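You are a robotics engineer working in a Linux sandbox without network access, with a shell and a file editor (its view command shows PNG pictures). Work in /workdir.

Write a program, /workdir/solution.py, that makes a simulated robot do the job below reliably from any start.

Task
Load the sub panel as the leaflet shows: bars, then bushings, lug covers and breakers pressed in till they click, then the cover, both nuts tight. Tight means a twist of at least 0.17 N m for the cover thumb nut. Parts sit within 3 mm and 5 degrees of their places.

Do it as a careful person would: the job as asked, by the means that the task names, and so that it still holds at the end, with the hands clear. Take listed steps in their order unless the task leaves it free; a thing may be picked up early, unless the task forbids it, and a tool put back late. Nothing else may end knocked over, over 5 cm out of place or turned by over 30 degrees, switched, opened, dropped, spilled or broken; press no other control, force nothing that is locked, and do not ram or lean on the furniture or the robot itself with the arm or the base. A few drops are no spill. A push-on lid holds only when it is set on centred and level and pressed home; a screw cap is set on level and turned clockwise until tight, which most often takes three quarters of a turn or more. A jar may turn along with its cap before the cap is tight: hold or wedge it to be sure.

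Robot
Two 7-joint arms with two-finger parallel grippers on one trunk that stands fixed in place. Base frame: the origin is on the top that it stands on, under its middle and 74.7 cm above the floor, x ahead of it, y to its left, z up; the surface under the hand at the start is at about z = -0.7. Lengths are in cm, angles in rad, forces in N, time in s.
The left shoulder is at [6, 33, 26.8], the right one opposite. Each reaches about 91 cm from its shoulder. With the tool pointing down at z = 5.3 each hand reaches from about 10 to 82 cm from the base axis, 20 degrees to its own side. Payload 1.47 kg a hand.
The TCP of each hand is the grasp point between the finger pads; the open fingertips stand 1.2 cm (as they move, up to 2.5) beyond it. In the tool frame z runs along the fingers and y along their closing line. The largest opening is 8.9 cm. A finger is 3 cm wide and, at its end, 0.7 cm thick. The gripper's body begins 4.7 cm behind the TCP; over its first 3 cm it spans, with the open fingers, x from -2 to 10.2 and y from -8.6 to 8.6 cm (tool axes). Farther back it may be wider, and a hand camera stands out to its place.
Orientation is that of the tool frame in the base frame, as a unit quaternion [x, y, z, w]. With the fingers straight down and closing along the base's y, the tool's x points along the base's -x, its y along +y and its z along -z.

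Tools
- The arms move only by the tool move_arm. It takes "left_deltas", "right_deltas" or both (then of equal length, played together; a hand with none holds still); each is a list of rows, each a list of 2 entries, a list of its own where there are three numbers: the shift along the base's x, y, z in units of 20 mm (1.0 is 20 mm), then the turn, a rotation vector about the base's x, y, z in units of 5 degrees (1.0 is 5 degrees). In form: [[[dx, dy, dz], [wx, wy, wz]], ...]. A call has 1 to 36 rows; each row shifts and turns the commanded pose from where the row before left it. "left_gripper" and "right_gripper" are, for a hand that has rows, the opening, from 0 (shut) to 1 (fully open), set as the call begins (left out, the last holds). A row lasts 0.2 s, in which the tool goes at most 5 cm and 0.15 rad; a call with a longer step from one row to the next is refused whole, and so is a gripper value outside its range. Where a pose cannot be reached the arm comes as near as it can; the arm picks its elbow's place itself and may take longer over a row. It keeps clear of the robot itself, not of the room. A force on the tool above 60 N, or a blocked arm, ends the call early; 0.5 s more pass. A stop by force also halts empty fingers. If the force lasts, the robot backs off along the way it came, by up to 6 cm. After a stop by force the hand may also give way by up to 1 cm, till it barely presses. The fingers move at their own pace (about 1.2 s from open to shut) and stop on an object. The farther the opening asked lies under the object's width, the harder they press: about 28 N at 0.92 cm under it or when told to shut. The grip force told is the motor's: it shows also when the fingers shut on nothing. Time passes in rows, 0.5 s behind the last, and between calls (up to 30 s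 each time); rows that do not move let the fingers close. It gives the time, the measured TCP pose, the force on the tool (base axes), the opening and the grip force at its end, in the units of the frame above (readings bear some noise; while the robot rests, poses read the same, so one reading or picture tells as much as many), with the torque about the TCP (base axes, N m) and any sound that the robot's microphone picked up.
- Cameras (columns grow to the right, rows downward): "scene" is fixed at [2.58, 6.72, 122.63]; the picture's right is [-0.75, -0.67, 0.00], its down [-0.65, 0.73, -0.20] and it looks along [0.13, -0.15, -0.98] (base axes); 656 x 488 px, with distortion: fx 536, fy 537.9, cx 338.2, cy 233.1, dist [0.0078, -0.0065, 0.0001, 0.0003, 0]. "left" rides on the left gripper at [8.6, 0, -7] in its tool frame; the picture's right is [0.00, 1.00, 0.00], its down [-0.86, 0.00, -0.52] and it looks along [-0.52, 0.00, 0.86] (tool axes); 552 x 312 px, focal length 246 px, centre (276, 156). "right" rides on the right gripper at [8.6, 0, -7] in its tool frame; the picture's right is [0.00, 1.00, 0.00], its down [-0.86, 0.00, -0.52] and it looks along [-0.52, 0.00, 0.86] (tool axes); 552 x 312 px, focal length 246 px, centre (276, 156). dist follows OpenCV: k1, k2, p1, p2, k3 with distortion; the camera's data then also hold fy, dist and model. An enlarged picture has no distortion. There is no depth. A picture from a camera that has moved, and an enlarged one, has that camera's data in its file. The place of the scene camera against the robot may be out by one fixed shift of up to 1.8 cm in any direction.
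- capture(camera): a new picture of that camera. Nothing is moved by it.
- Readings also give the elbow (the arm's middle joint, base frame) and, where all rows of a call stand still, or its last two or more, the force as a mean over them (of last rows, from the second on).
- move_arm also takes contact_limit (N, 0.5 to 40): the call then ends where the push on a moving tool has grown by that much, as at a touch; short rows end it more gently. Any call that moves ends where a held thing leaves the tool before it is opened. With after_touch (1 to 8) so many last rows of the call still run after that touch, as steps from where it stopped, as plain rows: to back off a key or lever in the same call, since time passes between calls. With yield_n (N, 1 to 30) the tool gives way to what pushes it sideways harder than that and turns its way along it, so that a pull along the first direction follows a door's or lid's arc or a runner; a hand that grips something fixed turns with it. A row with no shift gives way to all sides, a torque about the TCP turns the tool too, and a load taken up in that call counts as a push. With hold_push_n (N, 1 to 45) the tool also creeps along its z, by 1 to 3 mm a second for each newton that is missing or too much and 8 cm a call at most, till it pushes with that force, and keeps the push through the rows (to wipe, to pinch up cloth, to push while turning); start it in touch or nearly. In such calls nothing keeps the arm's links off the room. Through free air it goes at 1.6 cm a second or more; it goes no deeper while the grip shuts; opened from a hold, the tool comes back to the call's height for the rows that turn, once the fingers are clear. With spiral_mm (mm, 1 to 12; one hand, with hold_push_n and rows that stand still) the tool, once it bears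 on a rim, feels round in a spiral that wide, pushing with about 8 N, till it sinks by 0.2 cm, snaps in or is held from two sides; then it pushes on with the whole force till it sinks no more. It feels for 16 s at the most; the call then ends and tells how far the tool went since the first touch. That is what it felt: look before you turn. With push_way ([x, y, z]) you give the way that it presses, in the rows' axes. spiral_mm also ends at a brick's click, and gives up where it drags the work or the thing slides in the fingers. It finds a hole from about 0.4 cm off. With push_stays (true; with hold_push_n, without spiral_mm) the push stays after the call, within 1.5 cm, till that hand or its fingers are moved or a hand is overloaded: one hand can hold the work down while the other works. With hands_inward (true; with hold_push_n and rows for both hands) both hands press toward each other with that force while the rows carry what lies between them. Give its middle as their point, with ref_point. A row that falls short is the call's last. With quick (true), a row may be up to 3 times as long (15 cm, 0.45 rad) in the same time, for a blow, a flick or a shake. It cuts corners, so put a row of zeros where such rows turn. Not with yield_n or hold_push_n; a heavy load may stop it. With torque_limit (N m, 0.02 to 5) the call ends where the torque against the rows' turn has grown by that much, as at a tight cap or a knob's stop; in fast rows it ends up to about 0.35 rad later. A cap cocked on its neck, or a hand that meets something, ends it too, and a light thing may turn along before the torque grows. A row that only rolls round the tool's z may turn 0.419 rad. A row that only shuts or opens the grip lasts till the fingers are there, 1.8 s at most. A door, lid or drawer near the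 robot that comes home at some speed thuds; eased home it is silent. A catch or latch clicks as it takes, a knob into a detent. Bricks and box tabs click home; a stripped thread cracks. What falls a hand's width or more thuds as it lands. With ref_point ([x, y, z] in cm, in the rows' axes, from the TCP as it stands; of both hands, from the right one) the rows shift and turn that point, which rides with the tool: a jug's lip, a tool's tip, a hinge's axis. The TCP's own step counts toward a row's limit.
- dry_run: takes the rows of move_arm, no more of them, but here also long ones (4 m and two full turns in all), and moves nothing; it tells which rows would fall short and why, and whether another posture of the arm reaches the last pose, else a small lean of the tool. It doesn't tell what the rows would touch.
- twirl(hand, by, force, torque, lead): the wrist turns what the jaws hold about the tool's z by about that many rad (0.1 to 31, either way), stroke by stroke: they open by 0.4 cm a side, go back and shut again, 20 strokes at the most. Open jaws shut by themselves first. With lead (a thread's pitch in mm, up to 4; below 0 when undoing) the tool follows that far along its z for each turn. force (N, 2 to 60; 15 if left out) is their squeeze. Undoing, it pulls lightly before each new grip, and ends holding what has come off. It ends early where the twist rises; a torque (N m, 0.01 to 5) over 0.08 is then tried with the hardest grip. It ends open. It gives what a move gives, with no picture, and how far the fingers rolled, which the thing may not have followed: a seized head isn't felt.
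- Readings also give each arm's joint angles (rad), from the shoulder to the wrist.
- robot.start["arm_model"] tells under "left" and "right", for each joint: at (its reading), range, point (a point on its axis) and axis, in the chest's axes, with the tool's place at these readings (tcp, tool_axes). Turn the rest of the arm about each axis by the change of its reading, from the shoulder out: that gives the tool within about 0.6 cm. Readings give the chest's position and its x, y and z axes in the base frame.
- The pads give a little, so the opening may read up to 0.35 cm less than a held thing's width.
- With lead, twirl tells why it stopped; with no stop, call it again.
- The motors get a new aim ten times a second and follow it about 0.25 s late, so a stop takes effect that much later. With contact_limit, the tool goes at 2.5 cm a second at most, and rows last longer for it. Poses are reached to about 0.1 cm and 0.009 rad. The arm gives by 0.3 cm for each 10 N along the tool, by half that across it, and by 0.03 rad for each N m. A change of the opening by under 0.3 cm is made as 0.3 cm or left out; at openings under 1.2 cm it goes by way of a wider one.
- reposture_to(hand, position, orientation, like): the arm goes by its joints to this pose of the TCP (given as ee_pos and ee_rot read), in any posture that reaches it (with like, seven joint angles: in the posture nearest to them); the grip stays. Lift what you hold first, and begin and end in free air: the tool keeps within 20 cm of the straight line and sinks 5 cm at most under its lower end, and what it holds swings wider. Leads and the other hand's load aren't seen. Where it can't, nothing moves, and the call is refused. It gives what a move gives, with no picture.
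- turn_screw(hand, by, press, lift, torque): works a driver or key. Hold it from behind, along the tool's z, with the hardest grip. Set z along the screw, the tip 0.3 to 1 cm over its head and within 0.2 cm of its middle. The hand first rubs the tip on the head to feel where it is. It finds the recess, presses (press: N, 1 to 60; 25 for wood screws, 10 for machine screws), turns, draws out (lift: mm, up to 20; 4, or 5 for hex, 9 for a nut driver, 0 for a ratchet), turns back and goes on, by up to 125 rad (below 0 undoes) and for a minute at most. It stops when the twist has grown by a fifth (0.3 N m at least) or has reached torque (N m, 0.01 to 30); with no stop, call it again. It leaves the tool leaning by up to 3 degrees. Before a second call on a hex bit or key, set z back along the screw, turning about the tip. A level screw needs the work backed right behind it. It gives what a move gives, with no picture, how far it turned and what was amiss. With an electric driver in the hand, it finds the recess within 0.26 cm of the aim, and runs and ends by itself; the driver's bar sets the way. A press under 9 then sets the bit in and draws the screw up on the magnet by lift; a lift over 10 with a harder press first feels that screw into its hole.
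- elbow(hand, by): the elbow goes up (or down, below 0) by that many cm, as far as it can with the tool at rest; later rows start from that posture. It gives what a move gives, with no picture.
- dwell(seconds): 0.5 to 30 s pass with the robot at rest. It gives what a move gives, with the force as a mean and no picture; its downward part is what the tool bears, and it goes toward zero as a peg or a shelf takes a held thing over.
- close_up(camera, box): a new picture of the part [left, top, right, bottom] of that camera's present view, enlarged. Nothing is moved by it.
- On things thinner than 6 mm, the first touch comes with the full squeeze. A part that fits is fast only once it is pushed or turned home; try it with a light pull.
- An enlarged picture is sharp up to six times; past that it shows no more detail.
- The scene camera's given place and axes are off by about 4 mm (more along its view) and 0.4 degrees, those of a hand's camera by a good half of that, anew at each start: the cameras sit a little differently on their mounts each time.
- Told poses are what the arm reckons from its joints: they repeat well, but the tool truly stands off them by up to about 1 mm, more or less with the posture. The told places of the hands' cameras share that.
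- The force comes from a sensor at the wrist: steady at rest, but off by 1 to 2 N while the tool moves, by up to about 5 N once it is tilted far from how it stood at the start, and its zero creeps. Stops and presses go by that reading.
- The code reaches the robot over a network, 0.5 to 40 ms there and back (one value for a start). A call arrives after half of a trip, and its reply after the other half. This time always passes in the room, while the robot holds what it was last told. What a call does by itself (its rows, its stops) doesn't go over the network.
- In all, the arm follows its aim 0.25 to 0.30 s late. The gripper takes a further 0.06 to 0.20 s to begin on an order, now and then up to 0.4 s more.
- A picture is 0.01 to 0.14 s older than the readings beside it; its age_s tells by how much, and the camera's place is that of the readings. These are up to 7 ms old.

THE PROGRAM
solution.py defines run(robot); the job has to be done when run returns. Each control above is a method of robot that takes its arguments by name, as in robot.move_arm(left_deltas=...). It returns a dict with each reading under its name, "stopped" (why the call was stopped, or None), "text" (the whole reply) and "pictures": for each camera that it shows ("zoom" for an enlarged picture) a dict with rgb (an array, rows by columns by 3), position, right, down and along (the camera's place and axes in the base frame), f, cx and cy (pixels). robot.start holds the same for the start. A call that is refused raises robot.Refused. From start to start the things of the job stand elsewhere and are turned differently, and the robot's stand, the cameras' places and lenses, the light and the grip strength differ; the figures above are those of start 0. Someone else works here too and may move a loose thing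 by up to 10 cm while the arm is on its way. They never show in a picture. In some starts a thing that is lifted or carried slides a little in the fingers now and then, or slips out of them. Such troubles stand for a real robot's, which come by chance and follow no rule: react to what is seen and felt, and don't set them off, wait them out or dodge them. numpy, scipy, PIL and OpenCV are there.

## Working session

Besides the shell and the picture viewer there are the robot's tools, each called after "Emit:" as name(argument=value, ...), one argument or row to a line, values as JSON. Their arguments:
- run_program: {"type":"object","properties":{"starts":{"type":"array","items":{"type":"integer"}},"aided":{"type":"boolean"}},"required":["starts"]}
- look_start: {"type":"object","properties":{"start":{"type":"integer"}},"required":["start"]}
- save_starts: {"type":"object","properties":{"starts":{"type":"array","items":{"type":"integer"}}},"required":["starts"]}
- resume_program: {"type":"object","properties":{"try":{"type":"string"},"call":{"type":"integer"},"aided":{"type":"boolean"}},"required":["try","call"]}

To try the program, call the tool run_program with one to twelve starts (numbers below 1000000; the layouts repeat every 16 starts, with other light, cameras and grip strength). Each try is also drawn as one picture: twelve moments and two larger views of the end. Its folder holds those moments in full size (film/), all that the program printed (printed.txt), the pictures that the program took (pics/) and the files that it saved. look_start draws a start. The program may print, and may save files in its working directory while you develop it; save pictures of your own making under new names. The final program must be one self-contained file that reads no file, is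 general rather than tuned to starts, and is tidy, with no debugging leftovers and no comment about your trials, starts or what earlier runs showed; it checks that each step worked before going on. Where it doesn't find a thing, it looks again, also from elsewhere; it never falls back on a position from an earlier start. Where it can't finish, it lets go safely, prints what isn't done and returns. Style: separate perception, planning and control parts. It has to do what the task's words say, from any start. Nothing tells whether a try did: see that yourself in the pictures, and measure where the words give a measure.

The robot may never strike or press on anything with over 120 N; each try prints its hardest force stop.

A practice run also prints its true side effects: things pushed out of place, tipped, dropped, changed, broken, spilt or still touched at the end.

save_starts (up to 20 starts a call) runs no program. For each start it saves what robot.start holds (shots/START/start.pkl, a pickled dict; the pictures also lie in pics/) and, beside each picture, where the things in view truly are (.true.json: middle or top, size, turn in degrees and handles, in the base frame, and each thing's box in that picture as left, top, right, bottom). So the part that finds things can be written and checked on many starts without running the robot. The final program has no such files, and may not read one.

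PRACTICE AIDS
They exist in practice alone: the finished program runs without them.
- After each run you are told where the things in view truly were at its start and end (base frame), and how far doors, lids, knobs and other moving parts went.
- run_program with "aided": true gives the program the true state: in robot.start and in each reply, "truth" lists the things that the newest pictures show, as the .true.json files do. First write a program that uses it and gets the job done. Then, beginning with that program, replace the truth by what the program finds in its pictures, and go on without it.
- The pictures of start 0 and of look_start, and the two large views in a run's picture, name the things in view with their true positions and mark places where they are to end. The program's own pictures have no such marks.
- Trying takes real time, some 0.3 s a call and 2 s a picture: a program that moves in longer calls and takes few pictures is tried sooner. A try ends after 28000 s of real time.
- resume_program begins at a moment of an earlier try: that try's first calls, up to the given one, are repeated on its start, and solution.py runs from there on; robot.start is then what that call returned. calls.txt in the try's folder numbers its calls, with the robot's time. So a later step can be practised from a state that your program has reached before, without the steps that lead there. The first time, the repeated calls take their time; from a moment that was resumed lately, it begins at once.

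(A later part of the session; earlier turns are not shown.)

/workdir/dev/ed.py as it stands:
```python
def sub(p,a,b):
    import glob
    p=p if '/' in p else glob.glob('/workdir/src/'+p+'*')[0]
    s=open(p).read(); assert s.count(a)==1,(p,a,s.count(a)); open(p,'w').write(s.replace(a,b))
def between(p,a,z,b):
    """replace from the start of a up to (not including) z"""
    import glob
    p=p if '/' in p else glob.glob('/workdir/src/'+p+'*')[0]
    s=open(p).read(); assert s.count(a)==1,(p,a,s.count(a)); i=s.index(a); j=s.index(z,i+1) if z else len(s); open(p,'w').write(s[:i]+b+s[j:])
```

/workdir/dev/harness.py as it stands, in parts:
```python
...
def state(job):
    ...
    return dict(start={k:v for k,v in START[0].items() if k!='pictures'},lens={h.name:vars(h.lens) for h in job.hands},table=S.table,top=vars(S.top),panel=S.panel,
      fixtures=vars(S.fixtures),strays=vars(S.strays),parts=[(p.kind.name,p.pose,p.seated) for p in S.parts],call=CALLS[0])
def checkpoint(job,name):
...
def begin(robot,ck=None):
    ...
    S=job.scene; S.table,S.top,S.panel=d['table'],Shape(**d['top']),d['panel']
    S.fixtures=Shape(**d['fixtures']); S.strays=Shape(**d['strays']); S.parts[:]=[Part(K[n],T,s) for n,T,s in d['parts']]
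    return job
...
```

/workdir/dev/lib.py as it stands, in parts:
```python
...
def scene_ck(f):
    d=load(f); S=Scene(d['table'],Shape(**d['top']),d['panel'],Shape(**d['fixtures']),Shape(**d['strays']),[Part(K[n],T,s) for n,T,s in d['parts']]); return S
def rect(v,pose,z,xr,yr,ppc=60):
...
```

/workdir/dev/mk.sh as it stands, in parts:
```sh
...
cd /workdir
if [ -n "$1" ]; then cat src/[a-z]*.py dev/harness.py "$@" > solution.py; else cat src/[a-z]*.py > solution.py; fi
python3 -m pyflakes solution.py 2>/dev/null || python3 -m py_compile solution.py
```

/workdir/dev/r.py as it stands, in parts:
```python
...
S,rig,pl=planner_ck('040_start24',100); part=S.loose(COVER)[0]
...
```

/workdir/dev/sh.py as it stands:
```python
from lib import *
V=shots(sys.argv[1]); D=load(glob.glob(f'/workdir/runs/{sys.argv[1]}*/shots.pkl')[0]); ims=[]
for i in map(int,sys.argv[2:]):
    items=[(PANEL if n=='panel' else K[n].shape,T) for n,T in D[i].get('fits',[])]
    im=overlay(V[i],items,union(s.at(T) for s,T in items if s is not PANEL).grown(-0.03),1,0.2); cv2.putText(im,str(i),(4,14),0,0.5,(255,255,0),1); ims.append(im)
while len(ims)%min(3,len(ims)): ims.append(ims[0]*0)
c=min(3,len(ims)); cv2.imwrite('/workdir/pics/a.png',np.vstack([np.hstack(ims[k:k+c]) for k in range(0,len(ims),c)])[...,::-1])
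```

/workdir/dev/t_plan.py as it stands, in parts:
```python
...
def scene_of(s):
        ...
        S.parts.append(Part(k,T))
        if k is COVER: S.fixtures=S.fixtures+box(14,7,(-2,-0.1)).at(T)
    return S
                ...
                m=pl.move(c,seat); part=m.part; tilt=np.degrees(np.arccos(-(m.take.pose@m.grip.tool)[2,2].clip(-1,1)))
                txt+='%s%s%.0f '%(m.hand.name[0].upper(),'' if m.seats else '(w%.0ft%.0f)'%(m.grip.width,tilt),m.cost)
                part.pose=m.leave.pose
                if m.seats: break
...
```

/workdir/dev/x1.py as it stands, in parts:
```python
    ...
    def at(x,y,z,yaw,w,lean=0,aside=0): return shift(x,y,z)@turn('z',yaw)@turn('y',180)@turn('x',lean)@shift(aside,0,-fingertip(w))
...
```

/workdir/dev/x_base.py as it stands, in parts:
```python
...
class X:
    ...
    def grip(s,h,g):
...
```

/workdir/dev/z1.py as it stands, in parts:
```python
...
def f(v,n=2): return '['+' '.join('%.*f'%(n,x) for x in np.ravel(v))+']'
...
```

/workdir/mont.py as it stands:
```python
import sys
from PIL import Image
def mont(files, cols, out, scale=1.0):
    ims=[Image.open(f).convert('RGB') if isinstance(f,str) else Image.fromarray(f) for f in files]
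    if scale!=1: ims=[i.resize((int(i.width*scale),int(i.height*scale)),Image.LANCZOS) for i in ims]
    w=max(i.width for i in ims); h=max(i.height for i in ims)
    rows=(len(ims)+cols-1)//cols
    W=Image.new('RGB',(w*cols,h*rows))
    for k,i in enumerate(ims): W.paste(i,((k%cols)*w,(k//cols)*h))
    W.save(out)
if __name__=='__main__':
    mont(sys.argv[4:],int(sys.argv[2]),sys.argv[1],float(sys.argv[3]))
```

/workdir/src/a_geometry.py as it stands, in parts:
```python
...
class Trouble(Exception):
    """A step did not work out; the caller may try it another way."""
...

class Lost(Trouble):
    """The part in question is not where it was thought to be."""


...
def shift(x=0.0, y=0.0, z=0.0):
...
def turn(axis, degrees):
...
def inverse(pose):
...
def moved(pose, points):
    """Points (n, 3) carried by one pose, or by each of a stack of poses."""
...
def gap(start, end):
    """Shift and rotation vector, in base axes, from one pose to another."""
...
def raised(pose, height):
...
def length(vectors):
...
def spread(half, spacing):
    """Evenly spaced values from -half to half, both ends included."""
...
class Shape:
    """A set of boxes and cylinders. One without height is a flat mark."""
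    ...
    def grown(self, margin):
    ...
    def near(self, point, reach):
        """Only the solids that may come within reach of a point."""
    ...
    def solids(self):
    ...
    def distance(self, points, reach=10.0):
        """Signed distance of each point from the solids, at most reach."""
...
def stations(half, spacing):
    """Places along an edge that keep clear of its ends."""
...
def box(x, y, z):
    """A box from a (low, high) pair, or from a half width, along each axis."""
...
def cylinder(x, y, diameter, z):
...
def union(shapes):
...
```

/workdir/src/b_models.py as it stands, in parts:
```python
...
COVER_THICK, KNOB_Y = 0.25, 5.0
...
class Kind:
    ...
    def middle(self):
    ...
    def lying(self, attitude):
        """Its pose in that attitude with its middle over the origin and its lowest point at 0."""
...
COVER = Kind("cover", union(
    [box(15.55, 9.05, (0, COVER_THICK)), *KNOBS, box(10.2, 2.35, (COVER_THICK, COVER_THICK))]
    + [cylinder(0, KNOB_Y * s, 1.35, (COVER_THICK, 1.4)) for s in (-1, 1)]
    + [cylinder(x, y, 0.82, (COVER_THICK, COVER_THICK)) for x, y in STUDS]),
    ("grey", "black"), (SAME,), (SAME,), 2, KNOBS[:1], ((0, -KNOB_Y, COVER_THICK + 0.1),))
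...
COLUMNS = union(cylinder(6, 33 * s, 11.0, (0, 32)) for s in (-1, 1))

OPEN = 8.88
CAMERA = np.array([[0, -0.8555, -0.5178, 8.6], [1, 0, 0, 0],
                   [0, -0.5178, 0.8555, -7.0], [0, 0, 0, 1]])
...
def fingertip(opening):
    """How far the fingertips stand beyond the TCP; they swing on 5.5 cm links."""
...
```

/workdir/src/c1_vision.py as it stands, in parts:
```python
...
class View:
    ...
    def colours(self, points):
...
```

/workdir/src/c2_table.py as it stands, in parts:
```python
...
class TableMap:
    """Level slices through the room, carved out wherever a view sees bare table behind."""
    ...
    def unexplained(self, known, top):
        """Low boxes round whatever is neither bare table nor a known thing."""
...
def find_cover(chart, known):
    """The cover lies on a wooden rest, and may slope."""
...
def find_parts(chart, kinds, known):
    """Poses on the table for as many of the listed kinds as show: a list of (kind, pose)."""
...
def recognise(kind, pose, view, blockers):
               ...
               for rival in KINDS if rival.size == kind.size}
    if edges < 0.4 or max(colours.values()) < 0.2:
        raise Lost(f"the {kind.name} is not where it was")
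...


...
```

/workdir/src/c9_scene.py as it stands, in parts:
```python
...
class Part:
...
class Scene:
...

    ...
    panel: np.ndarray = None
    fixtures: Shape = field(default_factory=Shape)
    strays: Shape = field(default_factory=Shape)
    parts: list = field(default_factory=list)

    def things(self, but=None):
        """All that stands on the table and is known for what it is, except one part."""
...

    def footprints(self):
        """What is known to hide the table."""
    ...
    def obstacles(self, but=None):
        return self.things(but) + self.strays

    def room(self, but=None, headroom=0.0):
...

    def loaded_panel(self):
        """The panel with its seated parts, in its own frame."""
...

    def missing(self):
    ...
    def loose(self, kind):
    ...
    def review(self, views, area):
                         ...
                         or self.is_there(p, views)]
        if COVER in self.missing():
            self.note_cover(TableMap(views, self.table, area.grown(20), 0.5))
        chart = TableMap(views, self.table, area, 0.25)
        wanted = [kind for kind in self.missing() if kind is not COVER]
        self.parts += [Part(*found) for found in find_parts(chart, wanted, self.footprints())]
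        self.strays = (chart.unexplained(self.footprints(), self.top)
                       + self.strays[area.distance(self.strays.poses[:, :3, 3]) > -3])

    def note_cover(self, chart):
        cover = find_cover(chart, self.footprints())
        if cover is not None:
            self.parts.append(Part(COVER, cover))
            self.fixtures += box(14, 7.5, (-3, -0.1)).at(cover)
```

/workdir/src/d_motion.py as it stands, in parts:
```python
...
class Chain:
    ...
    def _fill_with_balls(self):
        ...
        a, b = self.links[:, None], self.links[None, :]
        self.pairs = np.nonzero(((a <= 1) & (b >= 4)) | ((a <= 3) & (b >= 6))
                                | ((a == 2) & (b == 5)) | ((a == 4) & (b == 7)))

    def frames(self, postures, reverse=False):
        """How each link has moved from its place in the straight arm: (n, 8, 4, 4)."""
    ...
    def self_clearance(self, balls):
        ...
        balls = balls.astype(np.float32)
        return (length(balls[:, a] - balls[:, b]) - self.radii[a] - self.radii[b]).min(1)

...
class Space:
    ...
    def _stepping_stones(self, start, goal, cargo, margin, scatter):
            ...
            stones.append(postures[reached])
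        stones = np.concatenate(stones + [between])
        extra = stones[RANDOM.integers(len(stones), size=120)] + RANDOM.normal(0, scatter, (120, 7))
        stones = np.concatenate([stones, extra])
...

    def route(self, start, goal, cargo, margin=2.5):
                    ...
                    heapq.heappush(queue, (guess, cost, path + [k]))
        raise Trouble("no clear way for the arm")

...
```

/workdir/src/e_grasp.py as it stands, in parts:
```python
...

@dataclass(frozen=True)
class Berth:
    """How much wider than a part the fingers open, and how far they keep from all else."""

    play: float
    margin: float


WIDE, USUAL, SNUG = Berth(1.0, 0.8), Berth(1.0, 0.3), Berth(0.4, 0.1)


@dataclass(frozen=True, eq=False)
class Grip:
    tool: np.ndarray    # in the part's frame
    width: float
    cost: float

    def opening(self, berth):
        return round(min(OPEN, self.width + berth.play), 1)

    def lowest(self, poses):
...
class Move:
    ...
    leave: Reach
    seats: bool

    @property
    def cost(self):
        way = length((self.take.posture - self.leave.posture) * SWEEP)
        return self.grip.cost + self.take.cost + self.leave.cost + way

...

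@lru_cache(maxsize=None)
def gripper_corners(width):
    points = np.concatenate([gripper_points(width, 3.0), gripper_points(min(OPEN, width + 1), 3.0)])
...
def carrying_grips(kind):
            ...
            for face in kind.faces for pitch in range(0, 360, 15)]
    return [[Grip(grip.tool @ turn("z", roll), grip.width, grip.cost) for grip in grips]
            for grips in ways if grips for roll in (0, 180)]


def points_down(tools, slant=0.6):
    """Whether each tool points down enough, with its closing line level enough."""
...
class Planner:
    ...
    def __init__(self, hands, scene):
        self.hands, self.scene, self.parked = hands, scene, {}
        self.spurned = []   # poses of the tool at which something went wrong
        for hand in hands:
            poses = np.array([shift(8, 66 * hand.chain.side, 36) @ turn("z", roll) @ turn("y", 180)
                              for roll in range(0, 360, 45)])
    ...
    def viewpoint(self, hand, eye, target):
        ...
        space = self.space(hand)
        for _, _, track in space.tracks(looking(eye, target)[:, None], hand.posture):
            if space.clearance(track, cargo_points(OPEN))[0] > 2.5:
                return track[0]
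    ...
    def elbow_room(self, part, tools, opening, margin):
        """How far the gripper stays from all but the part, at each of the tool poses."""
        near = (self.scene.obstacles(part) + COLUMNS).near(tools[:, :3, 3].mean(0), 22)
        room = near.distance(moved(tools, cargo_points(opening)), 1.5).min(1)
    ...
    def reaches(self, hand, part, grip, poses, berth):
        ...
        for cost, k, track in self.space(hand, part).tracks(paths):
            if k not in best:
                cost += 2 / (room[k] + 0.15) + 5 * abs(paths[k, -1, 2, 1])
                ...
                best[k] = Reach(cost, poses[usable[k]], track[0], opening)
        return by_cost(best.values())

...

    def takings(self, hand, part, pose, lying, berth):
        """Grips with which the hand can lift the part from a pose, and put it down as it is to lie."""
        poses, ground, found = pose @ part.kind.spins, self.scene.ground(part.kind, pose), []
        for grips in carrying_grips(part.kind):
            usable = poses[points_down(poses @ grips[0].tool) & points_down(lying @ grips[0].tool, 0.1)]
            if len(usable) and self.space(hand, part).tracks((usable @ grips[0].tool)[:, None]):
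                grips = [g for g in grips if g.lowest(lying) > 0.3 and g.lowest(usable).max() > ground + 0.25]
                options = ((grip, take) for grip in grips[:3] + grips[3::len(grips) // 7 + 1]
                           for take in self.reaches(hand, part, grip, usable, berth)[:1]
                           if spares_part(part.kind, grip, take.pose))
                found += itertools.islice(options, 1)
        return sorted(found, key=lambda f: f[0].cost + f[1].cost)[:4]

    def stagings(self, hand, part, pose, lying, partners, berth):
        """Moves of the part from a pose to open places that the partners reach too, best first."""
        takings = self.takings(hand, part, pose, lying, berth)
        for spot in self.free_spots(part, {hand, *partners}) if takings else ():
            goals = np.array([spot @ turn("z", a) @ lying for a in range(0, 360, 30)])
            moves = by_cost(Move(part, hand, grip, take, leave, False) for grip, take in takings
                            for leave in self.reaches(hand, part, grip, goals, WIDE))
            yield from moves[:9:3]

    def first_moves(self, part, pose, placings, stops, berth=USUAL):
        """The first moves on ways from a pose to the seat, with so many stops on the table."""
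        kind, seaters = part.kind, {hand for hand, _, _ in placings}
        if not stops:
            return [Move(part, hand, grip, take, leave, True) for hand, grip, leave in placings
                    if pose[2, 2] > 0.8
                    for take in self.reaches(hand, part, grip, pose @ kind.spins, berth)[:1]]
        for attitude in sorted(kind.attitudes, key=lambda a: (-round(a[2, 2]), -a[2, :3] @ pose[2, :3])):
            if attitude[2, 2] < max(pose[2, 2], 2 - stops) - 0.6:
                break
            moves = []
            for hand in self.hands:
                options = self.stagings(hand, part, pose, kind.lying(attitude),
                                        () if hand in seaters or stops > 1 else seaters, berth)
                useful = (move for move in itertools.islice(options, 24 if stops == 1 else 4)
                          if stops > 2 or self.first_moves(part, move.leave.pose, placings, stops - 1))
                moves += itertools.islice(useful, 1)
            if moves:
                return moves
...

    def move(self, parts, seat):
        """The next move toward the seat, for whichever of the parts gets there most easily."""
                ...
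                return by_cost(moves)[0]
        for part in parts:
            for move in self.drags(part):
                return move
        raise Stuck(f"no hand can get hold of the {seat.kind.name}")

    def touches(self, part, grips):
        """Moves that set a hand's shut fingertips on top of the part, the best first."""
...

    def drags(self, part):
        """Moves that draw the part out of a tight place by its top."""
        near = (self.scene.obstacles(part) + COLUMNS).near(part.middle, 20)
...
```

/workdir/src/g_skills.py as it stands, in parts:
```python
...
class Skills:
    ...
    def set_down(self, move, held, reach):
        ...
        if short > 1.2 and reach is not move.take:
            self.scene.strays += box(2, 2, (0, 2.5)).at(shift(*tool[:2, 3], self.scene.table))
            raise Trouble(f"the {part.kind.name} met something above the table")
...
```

Emit:
resume_program(
  try="040_start24",
  call=100,
  aided=true,
)

```text
start 24: the program ran to its end; ended at 187 s after 82 calls; force stops 0; side effects: wj cover is still touched; picture: runs/044_start24/film.png
truly, at the start (base frame, cm): silver neutral bar middle [56.9, -59.2, 0.1], turned 120.0 degrees; copper ground bar middle [44.0, -62.8, 0.1], turned 78.0 degrees; gray panel cover middle [19.6, 13.3, 1.9], turned 177.0 degrees; black double breaker middle [37.9, -46.8, 1.8], turned 17.0 degrees; gray single breaker middle [23.7, -61.2, 0.5], turned 31.0 degrees; black single breaker middle [42.3, -34.9, 2.6], turned 166.0 degrees; gray double breaker middle [10.9, -71.6, 1.8], turned -145.0 degrees; white single breaker middle [21.7, -49.8, 0.5], turned -51.0 degrees; black single breaker middle [34.4, -60.3, 0.5], turned -67.0 degrees; black cable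 bushing middle [17.2, -4.5, 0.5], turned -115.0 degrees; yellow lug cover middle [38.8, -18.1, 0.4], turned 6.0 degrees; cover thumb nut middle [44.5, -14.6, 0.1], turned -121.0 degrees; black cable bushing middle [12.5, -22.3, 0.5], turned 90.0 degrees; yellow lug cover middle [36.8, -5.2, 0.4], turned 49.0 degrees; cover thumb nut middle [41.3, -8.9, 0.1], turned 75.0 degrees; leaflet middle [61.4, -24.3, 12.6], turned -97.0 degrees
truly, at the end (base frame, cm): silver neutral bar middle [56.9, -59.2, 0.1], turned 120.0 degrees; copper ground bar middle [44.0, -62.8, 0.1], turned 78.0 degrees; gray panel cover middle [19.6, 13.1, 1.8], turned 178.0 degrees; black double breaker middle [37.9, -46.8, 1.8], turned 17.0 degrees; gray single breaker middle [23.7, -61.2, 0.5], turned 31.0 degrees; black single breaker middle [42.3, -34.9, 2.6], turned 166.0 degrees; white single breaker middle [21.7, -49.8, 0.5], turned -51.0 degrees; black single breaker middle [34.4, -60.3, 0.5], turned -67.0 degrees; black cable bushing middle [17.2, -4.5, 0.5], turned -115.0 degrees; black cable bushing middle [12.5, -22.3, 0.5], turned 90.0 degrees; panel cover rest middle [24.6, 7.3, 0.0], turned -75.0 degrees
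```

```bash
cd /workdir/runs; d=$(ls -d 0* | tail -1); cat $d/trace.txt; cd ../dev; python3 sh.py $d 2 3 10
```

```text
  seen [0.15 -0.01 -0.06] [0 -0 -0] s0  [-0.02 0.00 0.05]0.89 [-0.01 0.00 0.01]0.90
edge9 right short -0.06 open 5.32 grip 27.6 [0.2 -1.0 0.4] ([19.6, 13.4, 1.9], 5, 177.0) s4
   1 5.32 [0.1 -0.4 -8.9] ([19.6, 13.3, 2.4], 6, 177.0)
   2 5.32 [0.0 0.1 -9.1] ([19.7, 13.3, 4.3], 4, 177.0)
   3.5 5.32 [-0.2 0.0 -9.1] ([19.6, 13.4, 5.4], 5, 178.0)
   5 5.32 [0.0 0.0 -8.9] ([19.7, 13.5, 6.9], 6, 178.0)
   5.01 5.32 [0.1 0.0 -9.1] ([19.6, 13.4, 6.9], 5, 177.0)
   5 5.32 [0.0 0.0 -9.0] ([19.7, 13.4, 6.8], 5, 177.0)
   5.01 5.32 [0.0 0.0 -9.0] ([19.6, 13.4, 7.0], 5, 178.0)
  seen [-0.10 0.28 0.03] [0 0 0] s11  [0.01 -0.01 0.01]0.90 [0.01 -0.00 0.01]0.90
edge5 right short 0.04 open 5.2 grip 27.8 [0.2 -1.6 0.3] ([19.6, 13.6, 1.9], 5, 178.0) s15
   1 5.2 [0.4 -0.3 -9.7] ([19.6, 13.6, 2.8], 5, 178.0)
   2 5.2 [0.3 0.5 -9.3] ([19.6, 13.5, 3.8], 5, 177.0)
   3.5 5.2 [-0.3 0.1 -9.1] ([19.6, 13.7, 5.5], 5, 178.0)
   5 5.2 [-0.3 0.2 -9.3] ([19.6, 13.6, 6.8], 5, 177.0)
   5.01 5.2 [-0.3 0.1 -9.3] ([19.7, 13.6, 6.9], 5, 177.0)
   5 5.2 [0.0 0.1 -9.3] ([19.6, 13.6, 6.9], 5, 178.0)
   5.01 5.2 [-0.1 0.0 -9.1] ([19.6, 13.6, 6.9], 5, 178.0)
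  seen [0.01 0.11 -0.07] [0 0 0] s22  [0.02 -0.01 0.04]0.90 [0.02 -0.01 0.03]0.89
edge5hi right short -0.11 open 4.08 grip 0.3 [0.0 2.5 1.7] ([19.7, 13.4, 1.9], 4, 178.0) s26
FAILED the part slipped out of the fingers
```

View /workdir/pics/a.png

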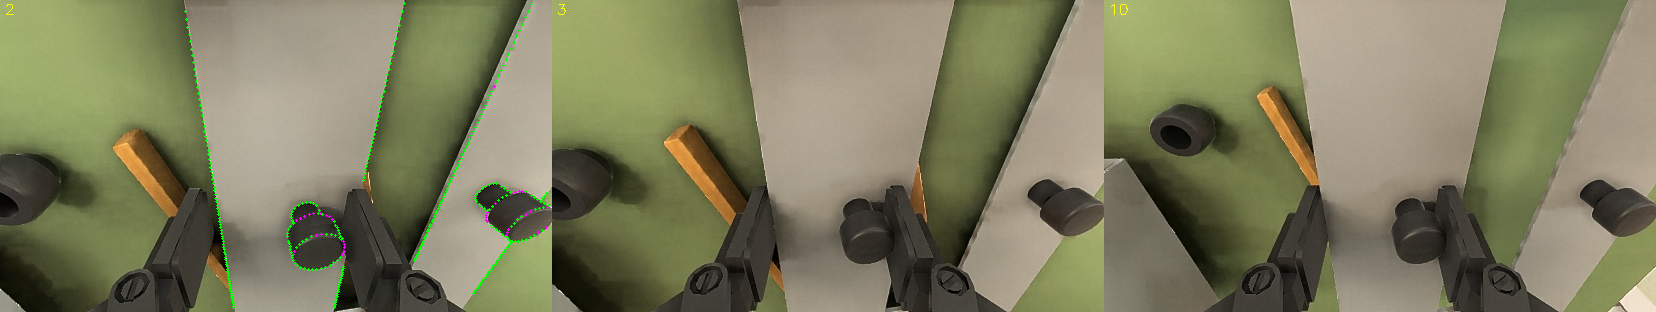

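```bash
cd /workdir; cp -r src data/src_w6
python3 - <<'E'
import sys; sys.path.insert(0,'dev')
from ed import *
# ---- models
sub('b_','''OPEN = 8.88
''','''# The robot lets neither hand come nearer to the columns than this.
KEEP_OUT = union(cylinder(6, 33 * s, d, (-5, top)) for s in (-1, 1) for d, top in ((14.4, 32), (15.8, 8)))

OPEN = 8.88
''')
sub('a_','''class Lost(Trouble):''','''class NoWay(Trouble):
    """No clear way to a posture was found; nothing has moved."""


class Lost(Trouble):''')
# ---- perception
sub('c2','(0, 2.5))','(0, 1.4))')
sub('c2','''    if edges < 0.4 or max(colours.values()) < 0.2:''','''    if edges < 0.4 or edges + max(colours.values()) < 0.65:''')
between('c9','''        self.strays = (chart''',None,'''        self.strays += union(box(14, 7.5, (-3, -0.1)).at(cover.pose) for cover in ())
''')
between('c9','''        if COVER in self.missing():''',None,'''        if COVER in self.missing():
            cover = find_cover(TableMap(views, self.table, area.grown(20), 0.5), self.footprints())
            self.parts += [] if cover is None else [Part(COVER, cover)]
        chart = TableMap(views, self.table, area, 0.25)
        wanted = [kind for kind in self.missing() if kind is not COVER]
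        self.parts += [Part(*found) for found in find_parts(chart, wanted, self.footprints())]
        self.strays = (chart.unexplained(self.footprints(), self.top)
                       + self.strays[area.distance(self.strays.poses[:, :3, 3]) > -3])
        for cover in self.loose(COVER):
            self.rest = box(14, 7.5, (-3, -0.1)).at(cover.pose)


''')
sub('c9','''    fixtures: Shape = field(default_factory=Shape)
    strays: Shape = field(default_factory=Shape)
''','''    fixtures: Shape = field(default_factory=Shape)
    rest: Shape = field(default_factory=Shape)      # whatever the cover lay on
    strays: Shape = field(default_factory=Shape)    # things seen, but not known for what they are
''')
sub('c9','return self.things(but) + self.strays','return self.things(but) + self.rest + self.strays')
# ---- motion
sub('d_','''        self.pairs = np.nonzero(((a <= 1) & (b >= 4)) | ((a <= 3) & (b >= 6))
                                | ((a == 2) & (b == 5)) | ((a == 4) & (b == 7)))
''','''        self.pairs = np.nonzero(((a <= 1) & (b >= 4)) | ((a <= 3) & (b >= 6))
                                | ((a == 2) & (b == 5)) | ((a == 4) & (b == 7)))
        self.spacings = (self.radii[:, None] + self.radii + 1.8 * ((a <= 2) & (b < 7)))[self.pairs]
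''')
sub('d_','- self.radii[a] - self.radii[b]).min(1)','- self.spacings).min(1)')
sub('d_','''        stones = np.concatenate(stones + [between])
''','''        for bend in (0.9, 1.5):
            aloft = between * (1, 0, 0, 0, 1, 1, 1) + (0, 0, 0, bend, 0, 0, 0)
            stones += [aloft[::2], aloft[::4] * (0, 1, 1, 1, 1, 1, 1)]
        stones = np.concatenate(stones + [between])
''')
sub('d_','raise Trouble("no clear way','raise NoWay("no clear way')
# ---- grasp
between('e_','''@dataclass(frozen=True)
class Berth''','''    def opening(self''','''@dataclass(frozen=True)
class Berth:
    """How much room is left round a grip, and how marginal a grip may be."""

    play: float     # how much wider than the part the fingers open
    margin: float   # how far they keep from all else
    fall: float     # how far above the table they may have to let go


WIDE, USUAL, SNUG = Berth(1.0, 0.8, 0), Berth(1.0, 0.3, 0), Berth(0.4, 0.1, 0.7)


@dataclass(frozen=True, eq=False)
class Grip:
    tool: np.ndarray    # in the part's frame
    width: float
    cost: float
    settle: float = 0.0  # how much farther the fingertips feel for the ground before they shut

''')
between('e_','''@lru_cache(maxsize=None)
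def seating_grips''','''def points_down''','''def edge_grip(lean, roll, cost, settle=0.0):
    """A grip on the cover from the inner side of a knob to the edge beside it.

    The pads press at unequal heights, which makes up for the weight of the far side.
    """
    knob, edge = np.array([0, KNOB_Y - 1.08, 2.5]), np.array([0, 9.0, 0])
    _, across, up = turn("x", -lean)[:3, :3].T
    width = (edge - knob) @ across
    tips = knob + across * width / 2 - up * (2.15 - 0.7 * settle) / up[2]
    tool = shift(*tips) @ turn("x", 180 - lean) @ turn("z", roll) @ shift(z=-fingertip(width))
    return Grip(tool, round(width, 2), cost, settle)


@lru_cache(maxsize=None)
def seating_grips(kind):
    width = 2 * kind.faces[0].halves[0, 1]
    grips = [Grip(shift(x, y, z) @ turn("y", 180 + lean) @ turn("z", roll) @ shift(z=-fingertip(width)),
                  width, abs(x) + 1.5 * abs(y) + abs(lean) / 10)
             for x, y, z in kind.holds for lean in kind.leans
             for roll in ((0, 180) if kind.folds in (1, 2) else (0,))]
    if kind is COVER:
        grips += [edge_grip(lean, roll, cost, settle) for roll in (0, 180)
                  for lean, cost, settle in ((11, 0, 0), (7, 3, 0), (4, 10, 0.6))]
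    return grips


# The shut fingertips set down on the origin.
TOUCHES = [Grip(turn("x", 180 + lean) @ shift(0, -0.6 * np.sign(lean), -fingertip(0)), 0, abs(lean) / 8)
           for lean in (0, -8, 8, -15, 15)]


def face_grips(kind, face, facing, step):
    """Grips on a face from one direction that give the pads enough to hold."""
    frame, half, is_round = next(face.solids())
    width, spans = 2 * half[1], (0.4 if is_round else half[0], half[2])
    x, z = (a.ravel() for a in np.meshgrid(*[stations(h + 0.1, 0.15) for h in spans]))
    patch = moved(inverse(facing), np.stack([x, 0 * x, z], 1))
    for aside in spread(6.299, step):
        under = patch[np.abs(patch[:, 0] - aside) < 1.5]
        for depth in (0.7, 0.85, 1.0, 1.2, 1.45, 1.8, 2.3, 3.0) if len(under) else ():
            tip = under[:, 2].min() + depth
            held = under[under[:, 2] < tip]
            area = 4 * np.prod(spans) * len(held) / len(patch)
            lever = length((moved(frame @ facing, held).mean(0) - kind.middle[:3, 3]) @ frame[:3, [0, 2]])
            if area > 0.35 + 0.15 * lever and depth < np.ptp(under[:, 2]) + 0.8:
                cost = (3 + 0.8 * lever) / min(area, 5) + 0.1 * abs(aside - held[:, 0].mean())
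                yield Grip(frame @ facing @ shift(aside, 0, tip - fingertip(width)), width, cost)


@lru_cache(maxsize=None)
def carrying_grips(kind):
    """For each way of turning the tool against the part, its grips, the firmest first."""
    if kind is COVER:
        return [[grip] for grip in seating_grips(kind)]
    fineness = 1 + (kind.folds not in (1, 2))
    ways = [by_cost(face_grips(kind, face, turn("y", pitch), 0.7 / fineness))
            for face in kind.faces for pitch in np.arange(0, 360, 15 / fineness)]
    return [[replace(grip, tool=grip.tool @ turn("z", roll)) for grip in grips]
            for grips in ways if grips for roll in (0, 180)]


''')
sub('e_','''    seats: bool

''','''    seats: bool
    onward: float = 0.0     # the cost of the moves that have to follow

''')
sub('e_','self.leave.cost + way','self.leave.cost + way + self.onward')
sub('e_','''something went wrong
''','''something went wrong
        self.slippery = []  # grips out of which a part has slipped
''')
sub('e_','''        for _, _, track in space.tracks(looking(eye, target)[:, None], hand.posture):
            if space.clearance(track, cargo_points(OPEN))[0] > 2.5:''','''        for _, _, track in space.tracks(looking(eye, target)[:, None], hand.posture):
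            if abs(track[0, 0]) < 2.4 and space.clearance(track, cargo_points(OPEN))[0] > 2.5:''')
sub('e_','''(self.scene.obstacles(part) + COLUMNS).near(tools''','''(self.scene.obstacles(part) + KEEP_OUT).near(tools''')
between('e_','''            if k not in best:''','''        return by_cost(best''','''            failures = sum(length(gap(tool, paths[k, -1]) * (1, 1, 1, 4, 4, 4)) < 1.5
                           for tool in self.spurned)
            if k not in best and failures < 2:
                cost += 2 / (room[k] + 0.15) + 5 * (abs(paths[k, -1, 2, 1]) + failures)
                cost += 2 * sum(other.width == grip.width for other in self.slippery)
                best[k] = Reach(cost, poses[usable[k]], track[0], opening)
''')
between('e_','''    def takings(''','''    def move(self''','''    def takings(self, hand, part, pose, lying, berth):
        """Grips with which the hand can lift the part from a pose, and put it down as it is to lie."""
        poses, ground, found = pose @ part.kind.spins, self.scene.ground(part.kind, pose), []
        for grips in carrying_grips(part.kind):
            usable = poses[points_down(poses @ grips[0].tool) & points_down(lying @ grips[0].tool, 0.1)]
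            if len(usable) and self.space(hand, part).tracks((usable[::len(usable) // 9 + 1] @ grips[0].tool)[:, None]):
                grips = [g for g in grips if g.lowest(lying) > 0.3 - berth.fall
                         and g.lowest(usable).max() > ground + 0.25]
                options = ((grip, take) for grip in grips[:3] + grips[3::len(grips) // 9 + 1]
                           for take in self.reaches(hand, part, grip, usable, berth)[:1]
                           if spares_part(part.kind, grip, take.pose))
                found += itertools.islice(options, 1)
        return sorted(found, key=lambda f: f[0].cost + f[1].cost)[:4]

    def stagings(self, hand, part, pose, lying, partners, berth):
        """Moves of the part from a pose to open places that the partners reach too, best first."""
        takings = self.takings(hand, part, pose, lying, berth)
        for spot in self.free_spots(part, {hand, *partners}) if takings else ():
            goals = np.array([spot @ turn("z", a) @ lying for a in range(0, 360, 30)])
            moves = by_cost(
                Move(part, hand, grip, take, leave, False) for grip, take in takings for leave in
                self.reaches(hand, part, grip, raised(goals, max(0, 0.6 - grip.lowest(lying)) * bool(berth.fall)), WIDE))
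            while moves:
                yield moves[0]
                moves = [m for m in moves if length(gap(moves[0].leave.pose, m.leave.pose)[3:]) > 1.2]

    def with_onward_costs(self, moves, placings, stops):
        """Those of the moves from which the seat can be reached with so many more stops."""
        for move in moves:
            pose = self.scene.settled(move.part.kind, move.leave.pose)
            for onward in by_cost(self.first_moves(move.part, pose, placings, stops))[:1]:
                yield replace(move, onward=onward.cost)

    def first_moves(self, part, pose, placings, stops, berth=USUAL):
        """The first moves on ways from a pose to the seat, with so many stops on the table."""
        kind, seaters = part.kind, {hand for hand, _, _ in placings}
        if not stops:
            return [Move(part, hand, grip, take, leave, True) for hand, grip, leave in placings
                    if pose[2, 2] > 0.8
                    for take in self.reaches(hand, part, grip, pose @ kind.spins, berth)[:1]]
        for attitude in sorted(kind.attitudes, key=lambda a: (-round(a[2, 2]), -a[2, :3] @ pose[2, :3])):
            if attitude[2, 2] < max(pose[2, 2], 2 - stops) - 0.6:
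                break
            moves = []
            for hand in self.hands:
                options = self.stagings(hand, part, pose, kind.lying(attitude),
                                        () if hand in seaters or stops > 1 else seaters, berth)
                options = itertools.islice(options, 24 if stops == 1 else 8)
                useful = options if stops > 2 else self.with_onward_costs(options, placings, stops - 1)
                moves += itertools.islice(useful, 3)
            if moves:
                return moves
        return []

''')
sub('e_','''        for part in parts:
            for move in self.drags(part):
                return move
''','')
between('e_','''
    def drags(self''',None,'\n\n')
sub('e_','def touches(self, part, grips):','def touches(self, part):')
sub('e_','''for grip in grips
                 for reach in self.reaches(hand, part, grip, poses, Berth(0.4, 0.2))]''','''for grip in TOUCHES
                 for reach in self.reaches(hand, part, grip, poses, Berth(0.4, 0.2, 0))]''')
sub('c9','''    def loaded_panel''','''    def settled(self, kind, pose):
        """The pose of a part that has come straight down on the table from a pose."""
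        return raised(pose, self.table - moved(pose, kind.corners)[:, 2].min())

    def loaded_panel''')
sub('dev/harness.py',"strays=vars(S.strays),","strays=vars(S.strays),rest=vars(S.rest),")
sub('dev/harness.py',"S.strays=Shape(**d['strays']);","S.strays=Shape(**d['strays']); S.rest=Shape(**d.get('rest',{}));")
sub('dev/lib.py',"Shape(**d['fixtures']),","Shape(**d['fixtures']),Shape(**d.get('rest',{})),")
sub('dev/t_plan.py',"S.fixtures=S.fixtures+box(14,7,(-2,-0.1)).at(T)","S.rest=box(14,7.5,(-3,-0.1)).at(T)")
sub('dev/t_plan.py',"part.pose=m.leave.pose","part.pose=S.settled(part.kind,m.leave.pose)")
sub('dev/t_plan.py',"'' if m.seats else '(w%.0ft%.0f)'%(m.grip.width,tilt),m.cost)","'' if m.seats and part.kind is not COVER else '(w%.0ft%.0f)'%(m.grip.width,tilt),m.cost-m.onward)")
E
nproc; cd dev; time (seq 16 31 | OMP_NUM_THREADS=1 OPENBLAS_NUM_THREADS=1 xargs -P 8 -n 1 python3 t_plan.py 2>&1 | sort | cut -c1-420)
```

```text
2
Still running in the background as job /tmp/bash_jobs.1000/cf62995d8266 (pid 4878).
```

```bash
cd /workdir; wc -l src/*.py; cat /tmp/bash_jobs.1000/cf62995d8266/stdout | tail -150; cat /tmp/bash_jobs.1000/cf62995d8266/rc
```

```text
   254 src/a_geometry.py
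   250 src/b_models.py
   303 src/c1_vision.py
   253 src/c2_table.py
   102 src/c9_scene.py
   252 src/d_motion.py
   331 src/e_grasp.py
   223 src/f_control.py
   215 src/g_skills.py
   133 src/h_job.py
  2316 total
2cat: /tmp/bash_jobs.1000/cf62995d8266/rc: No such file or directory
```

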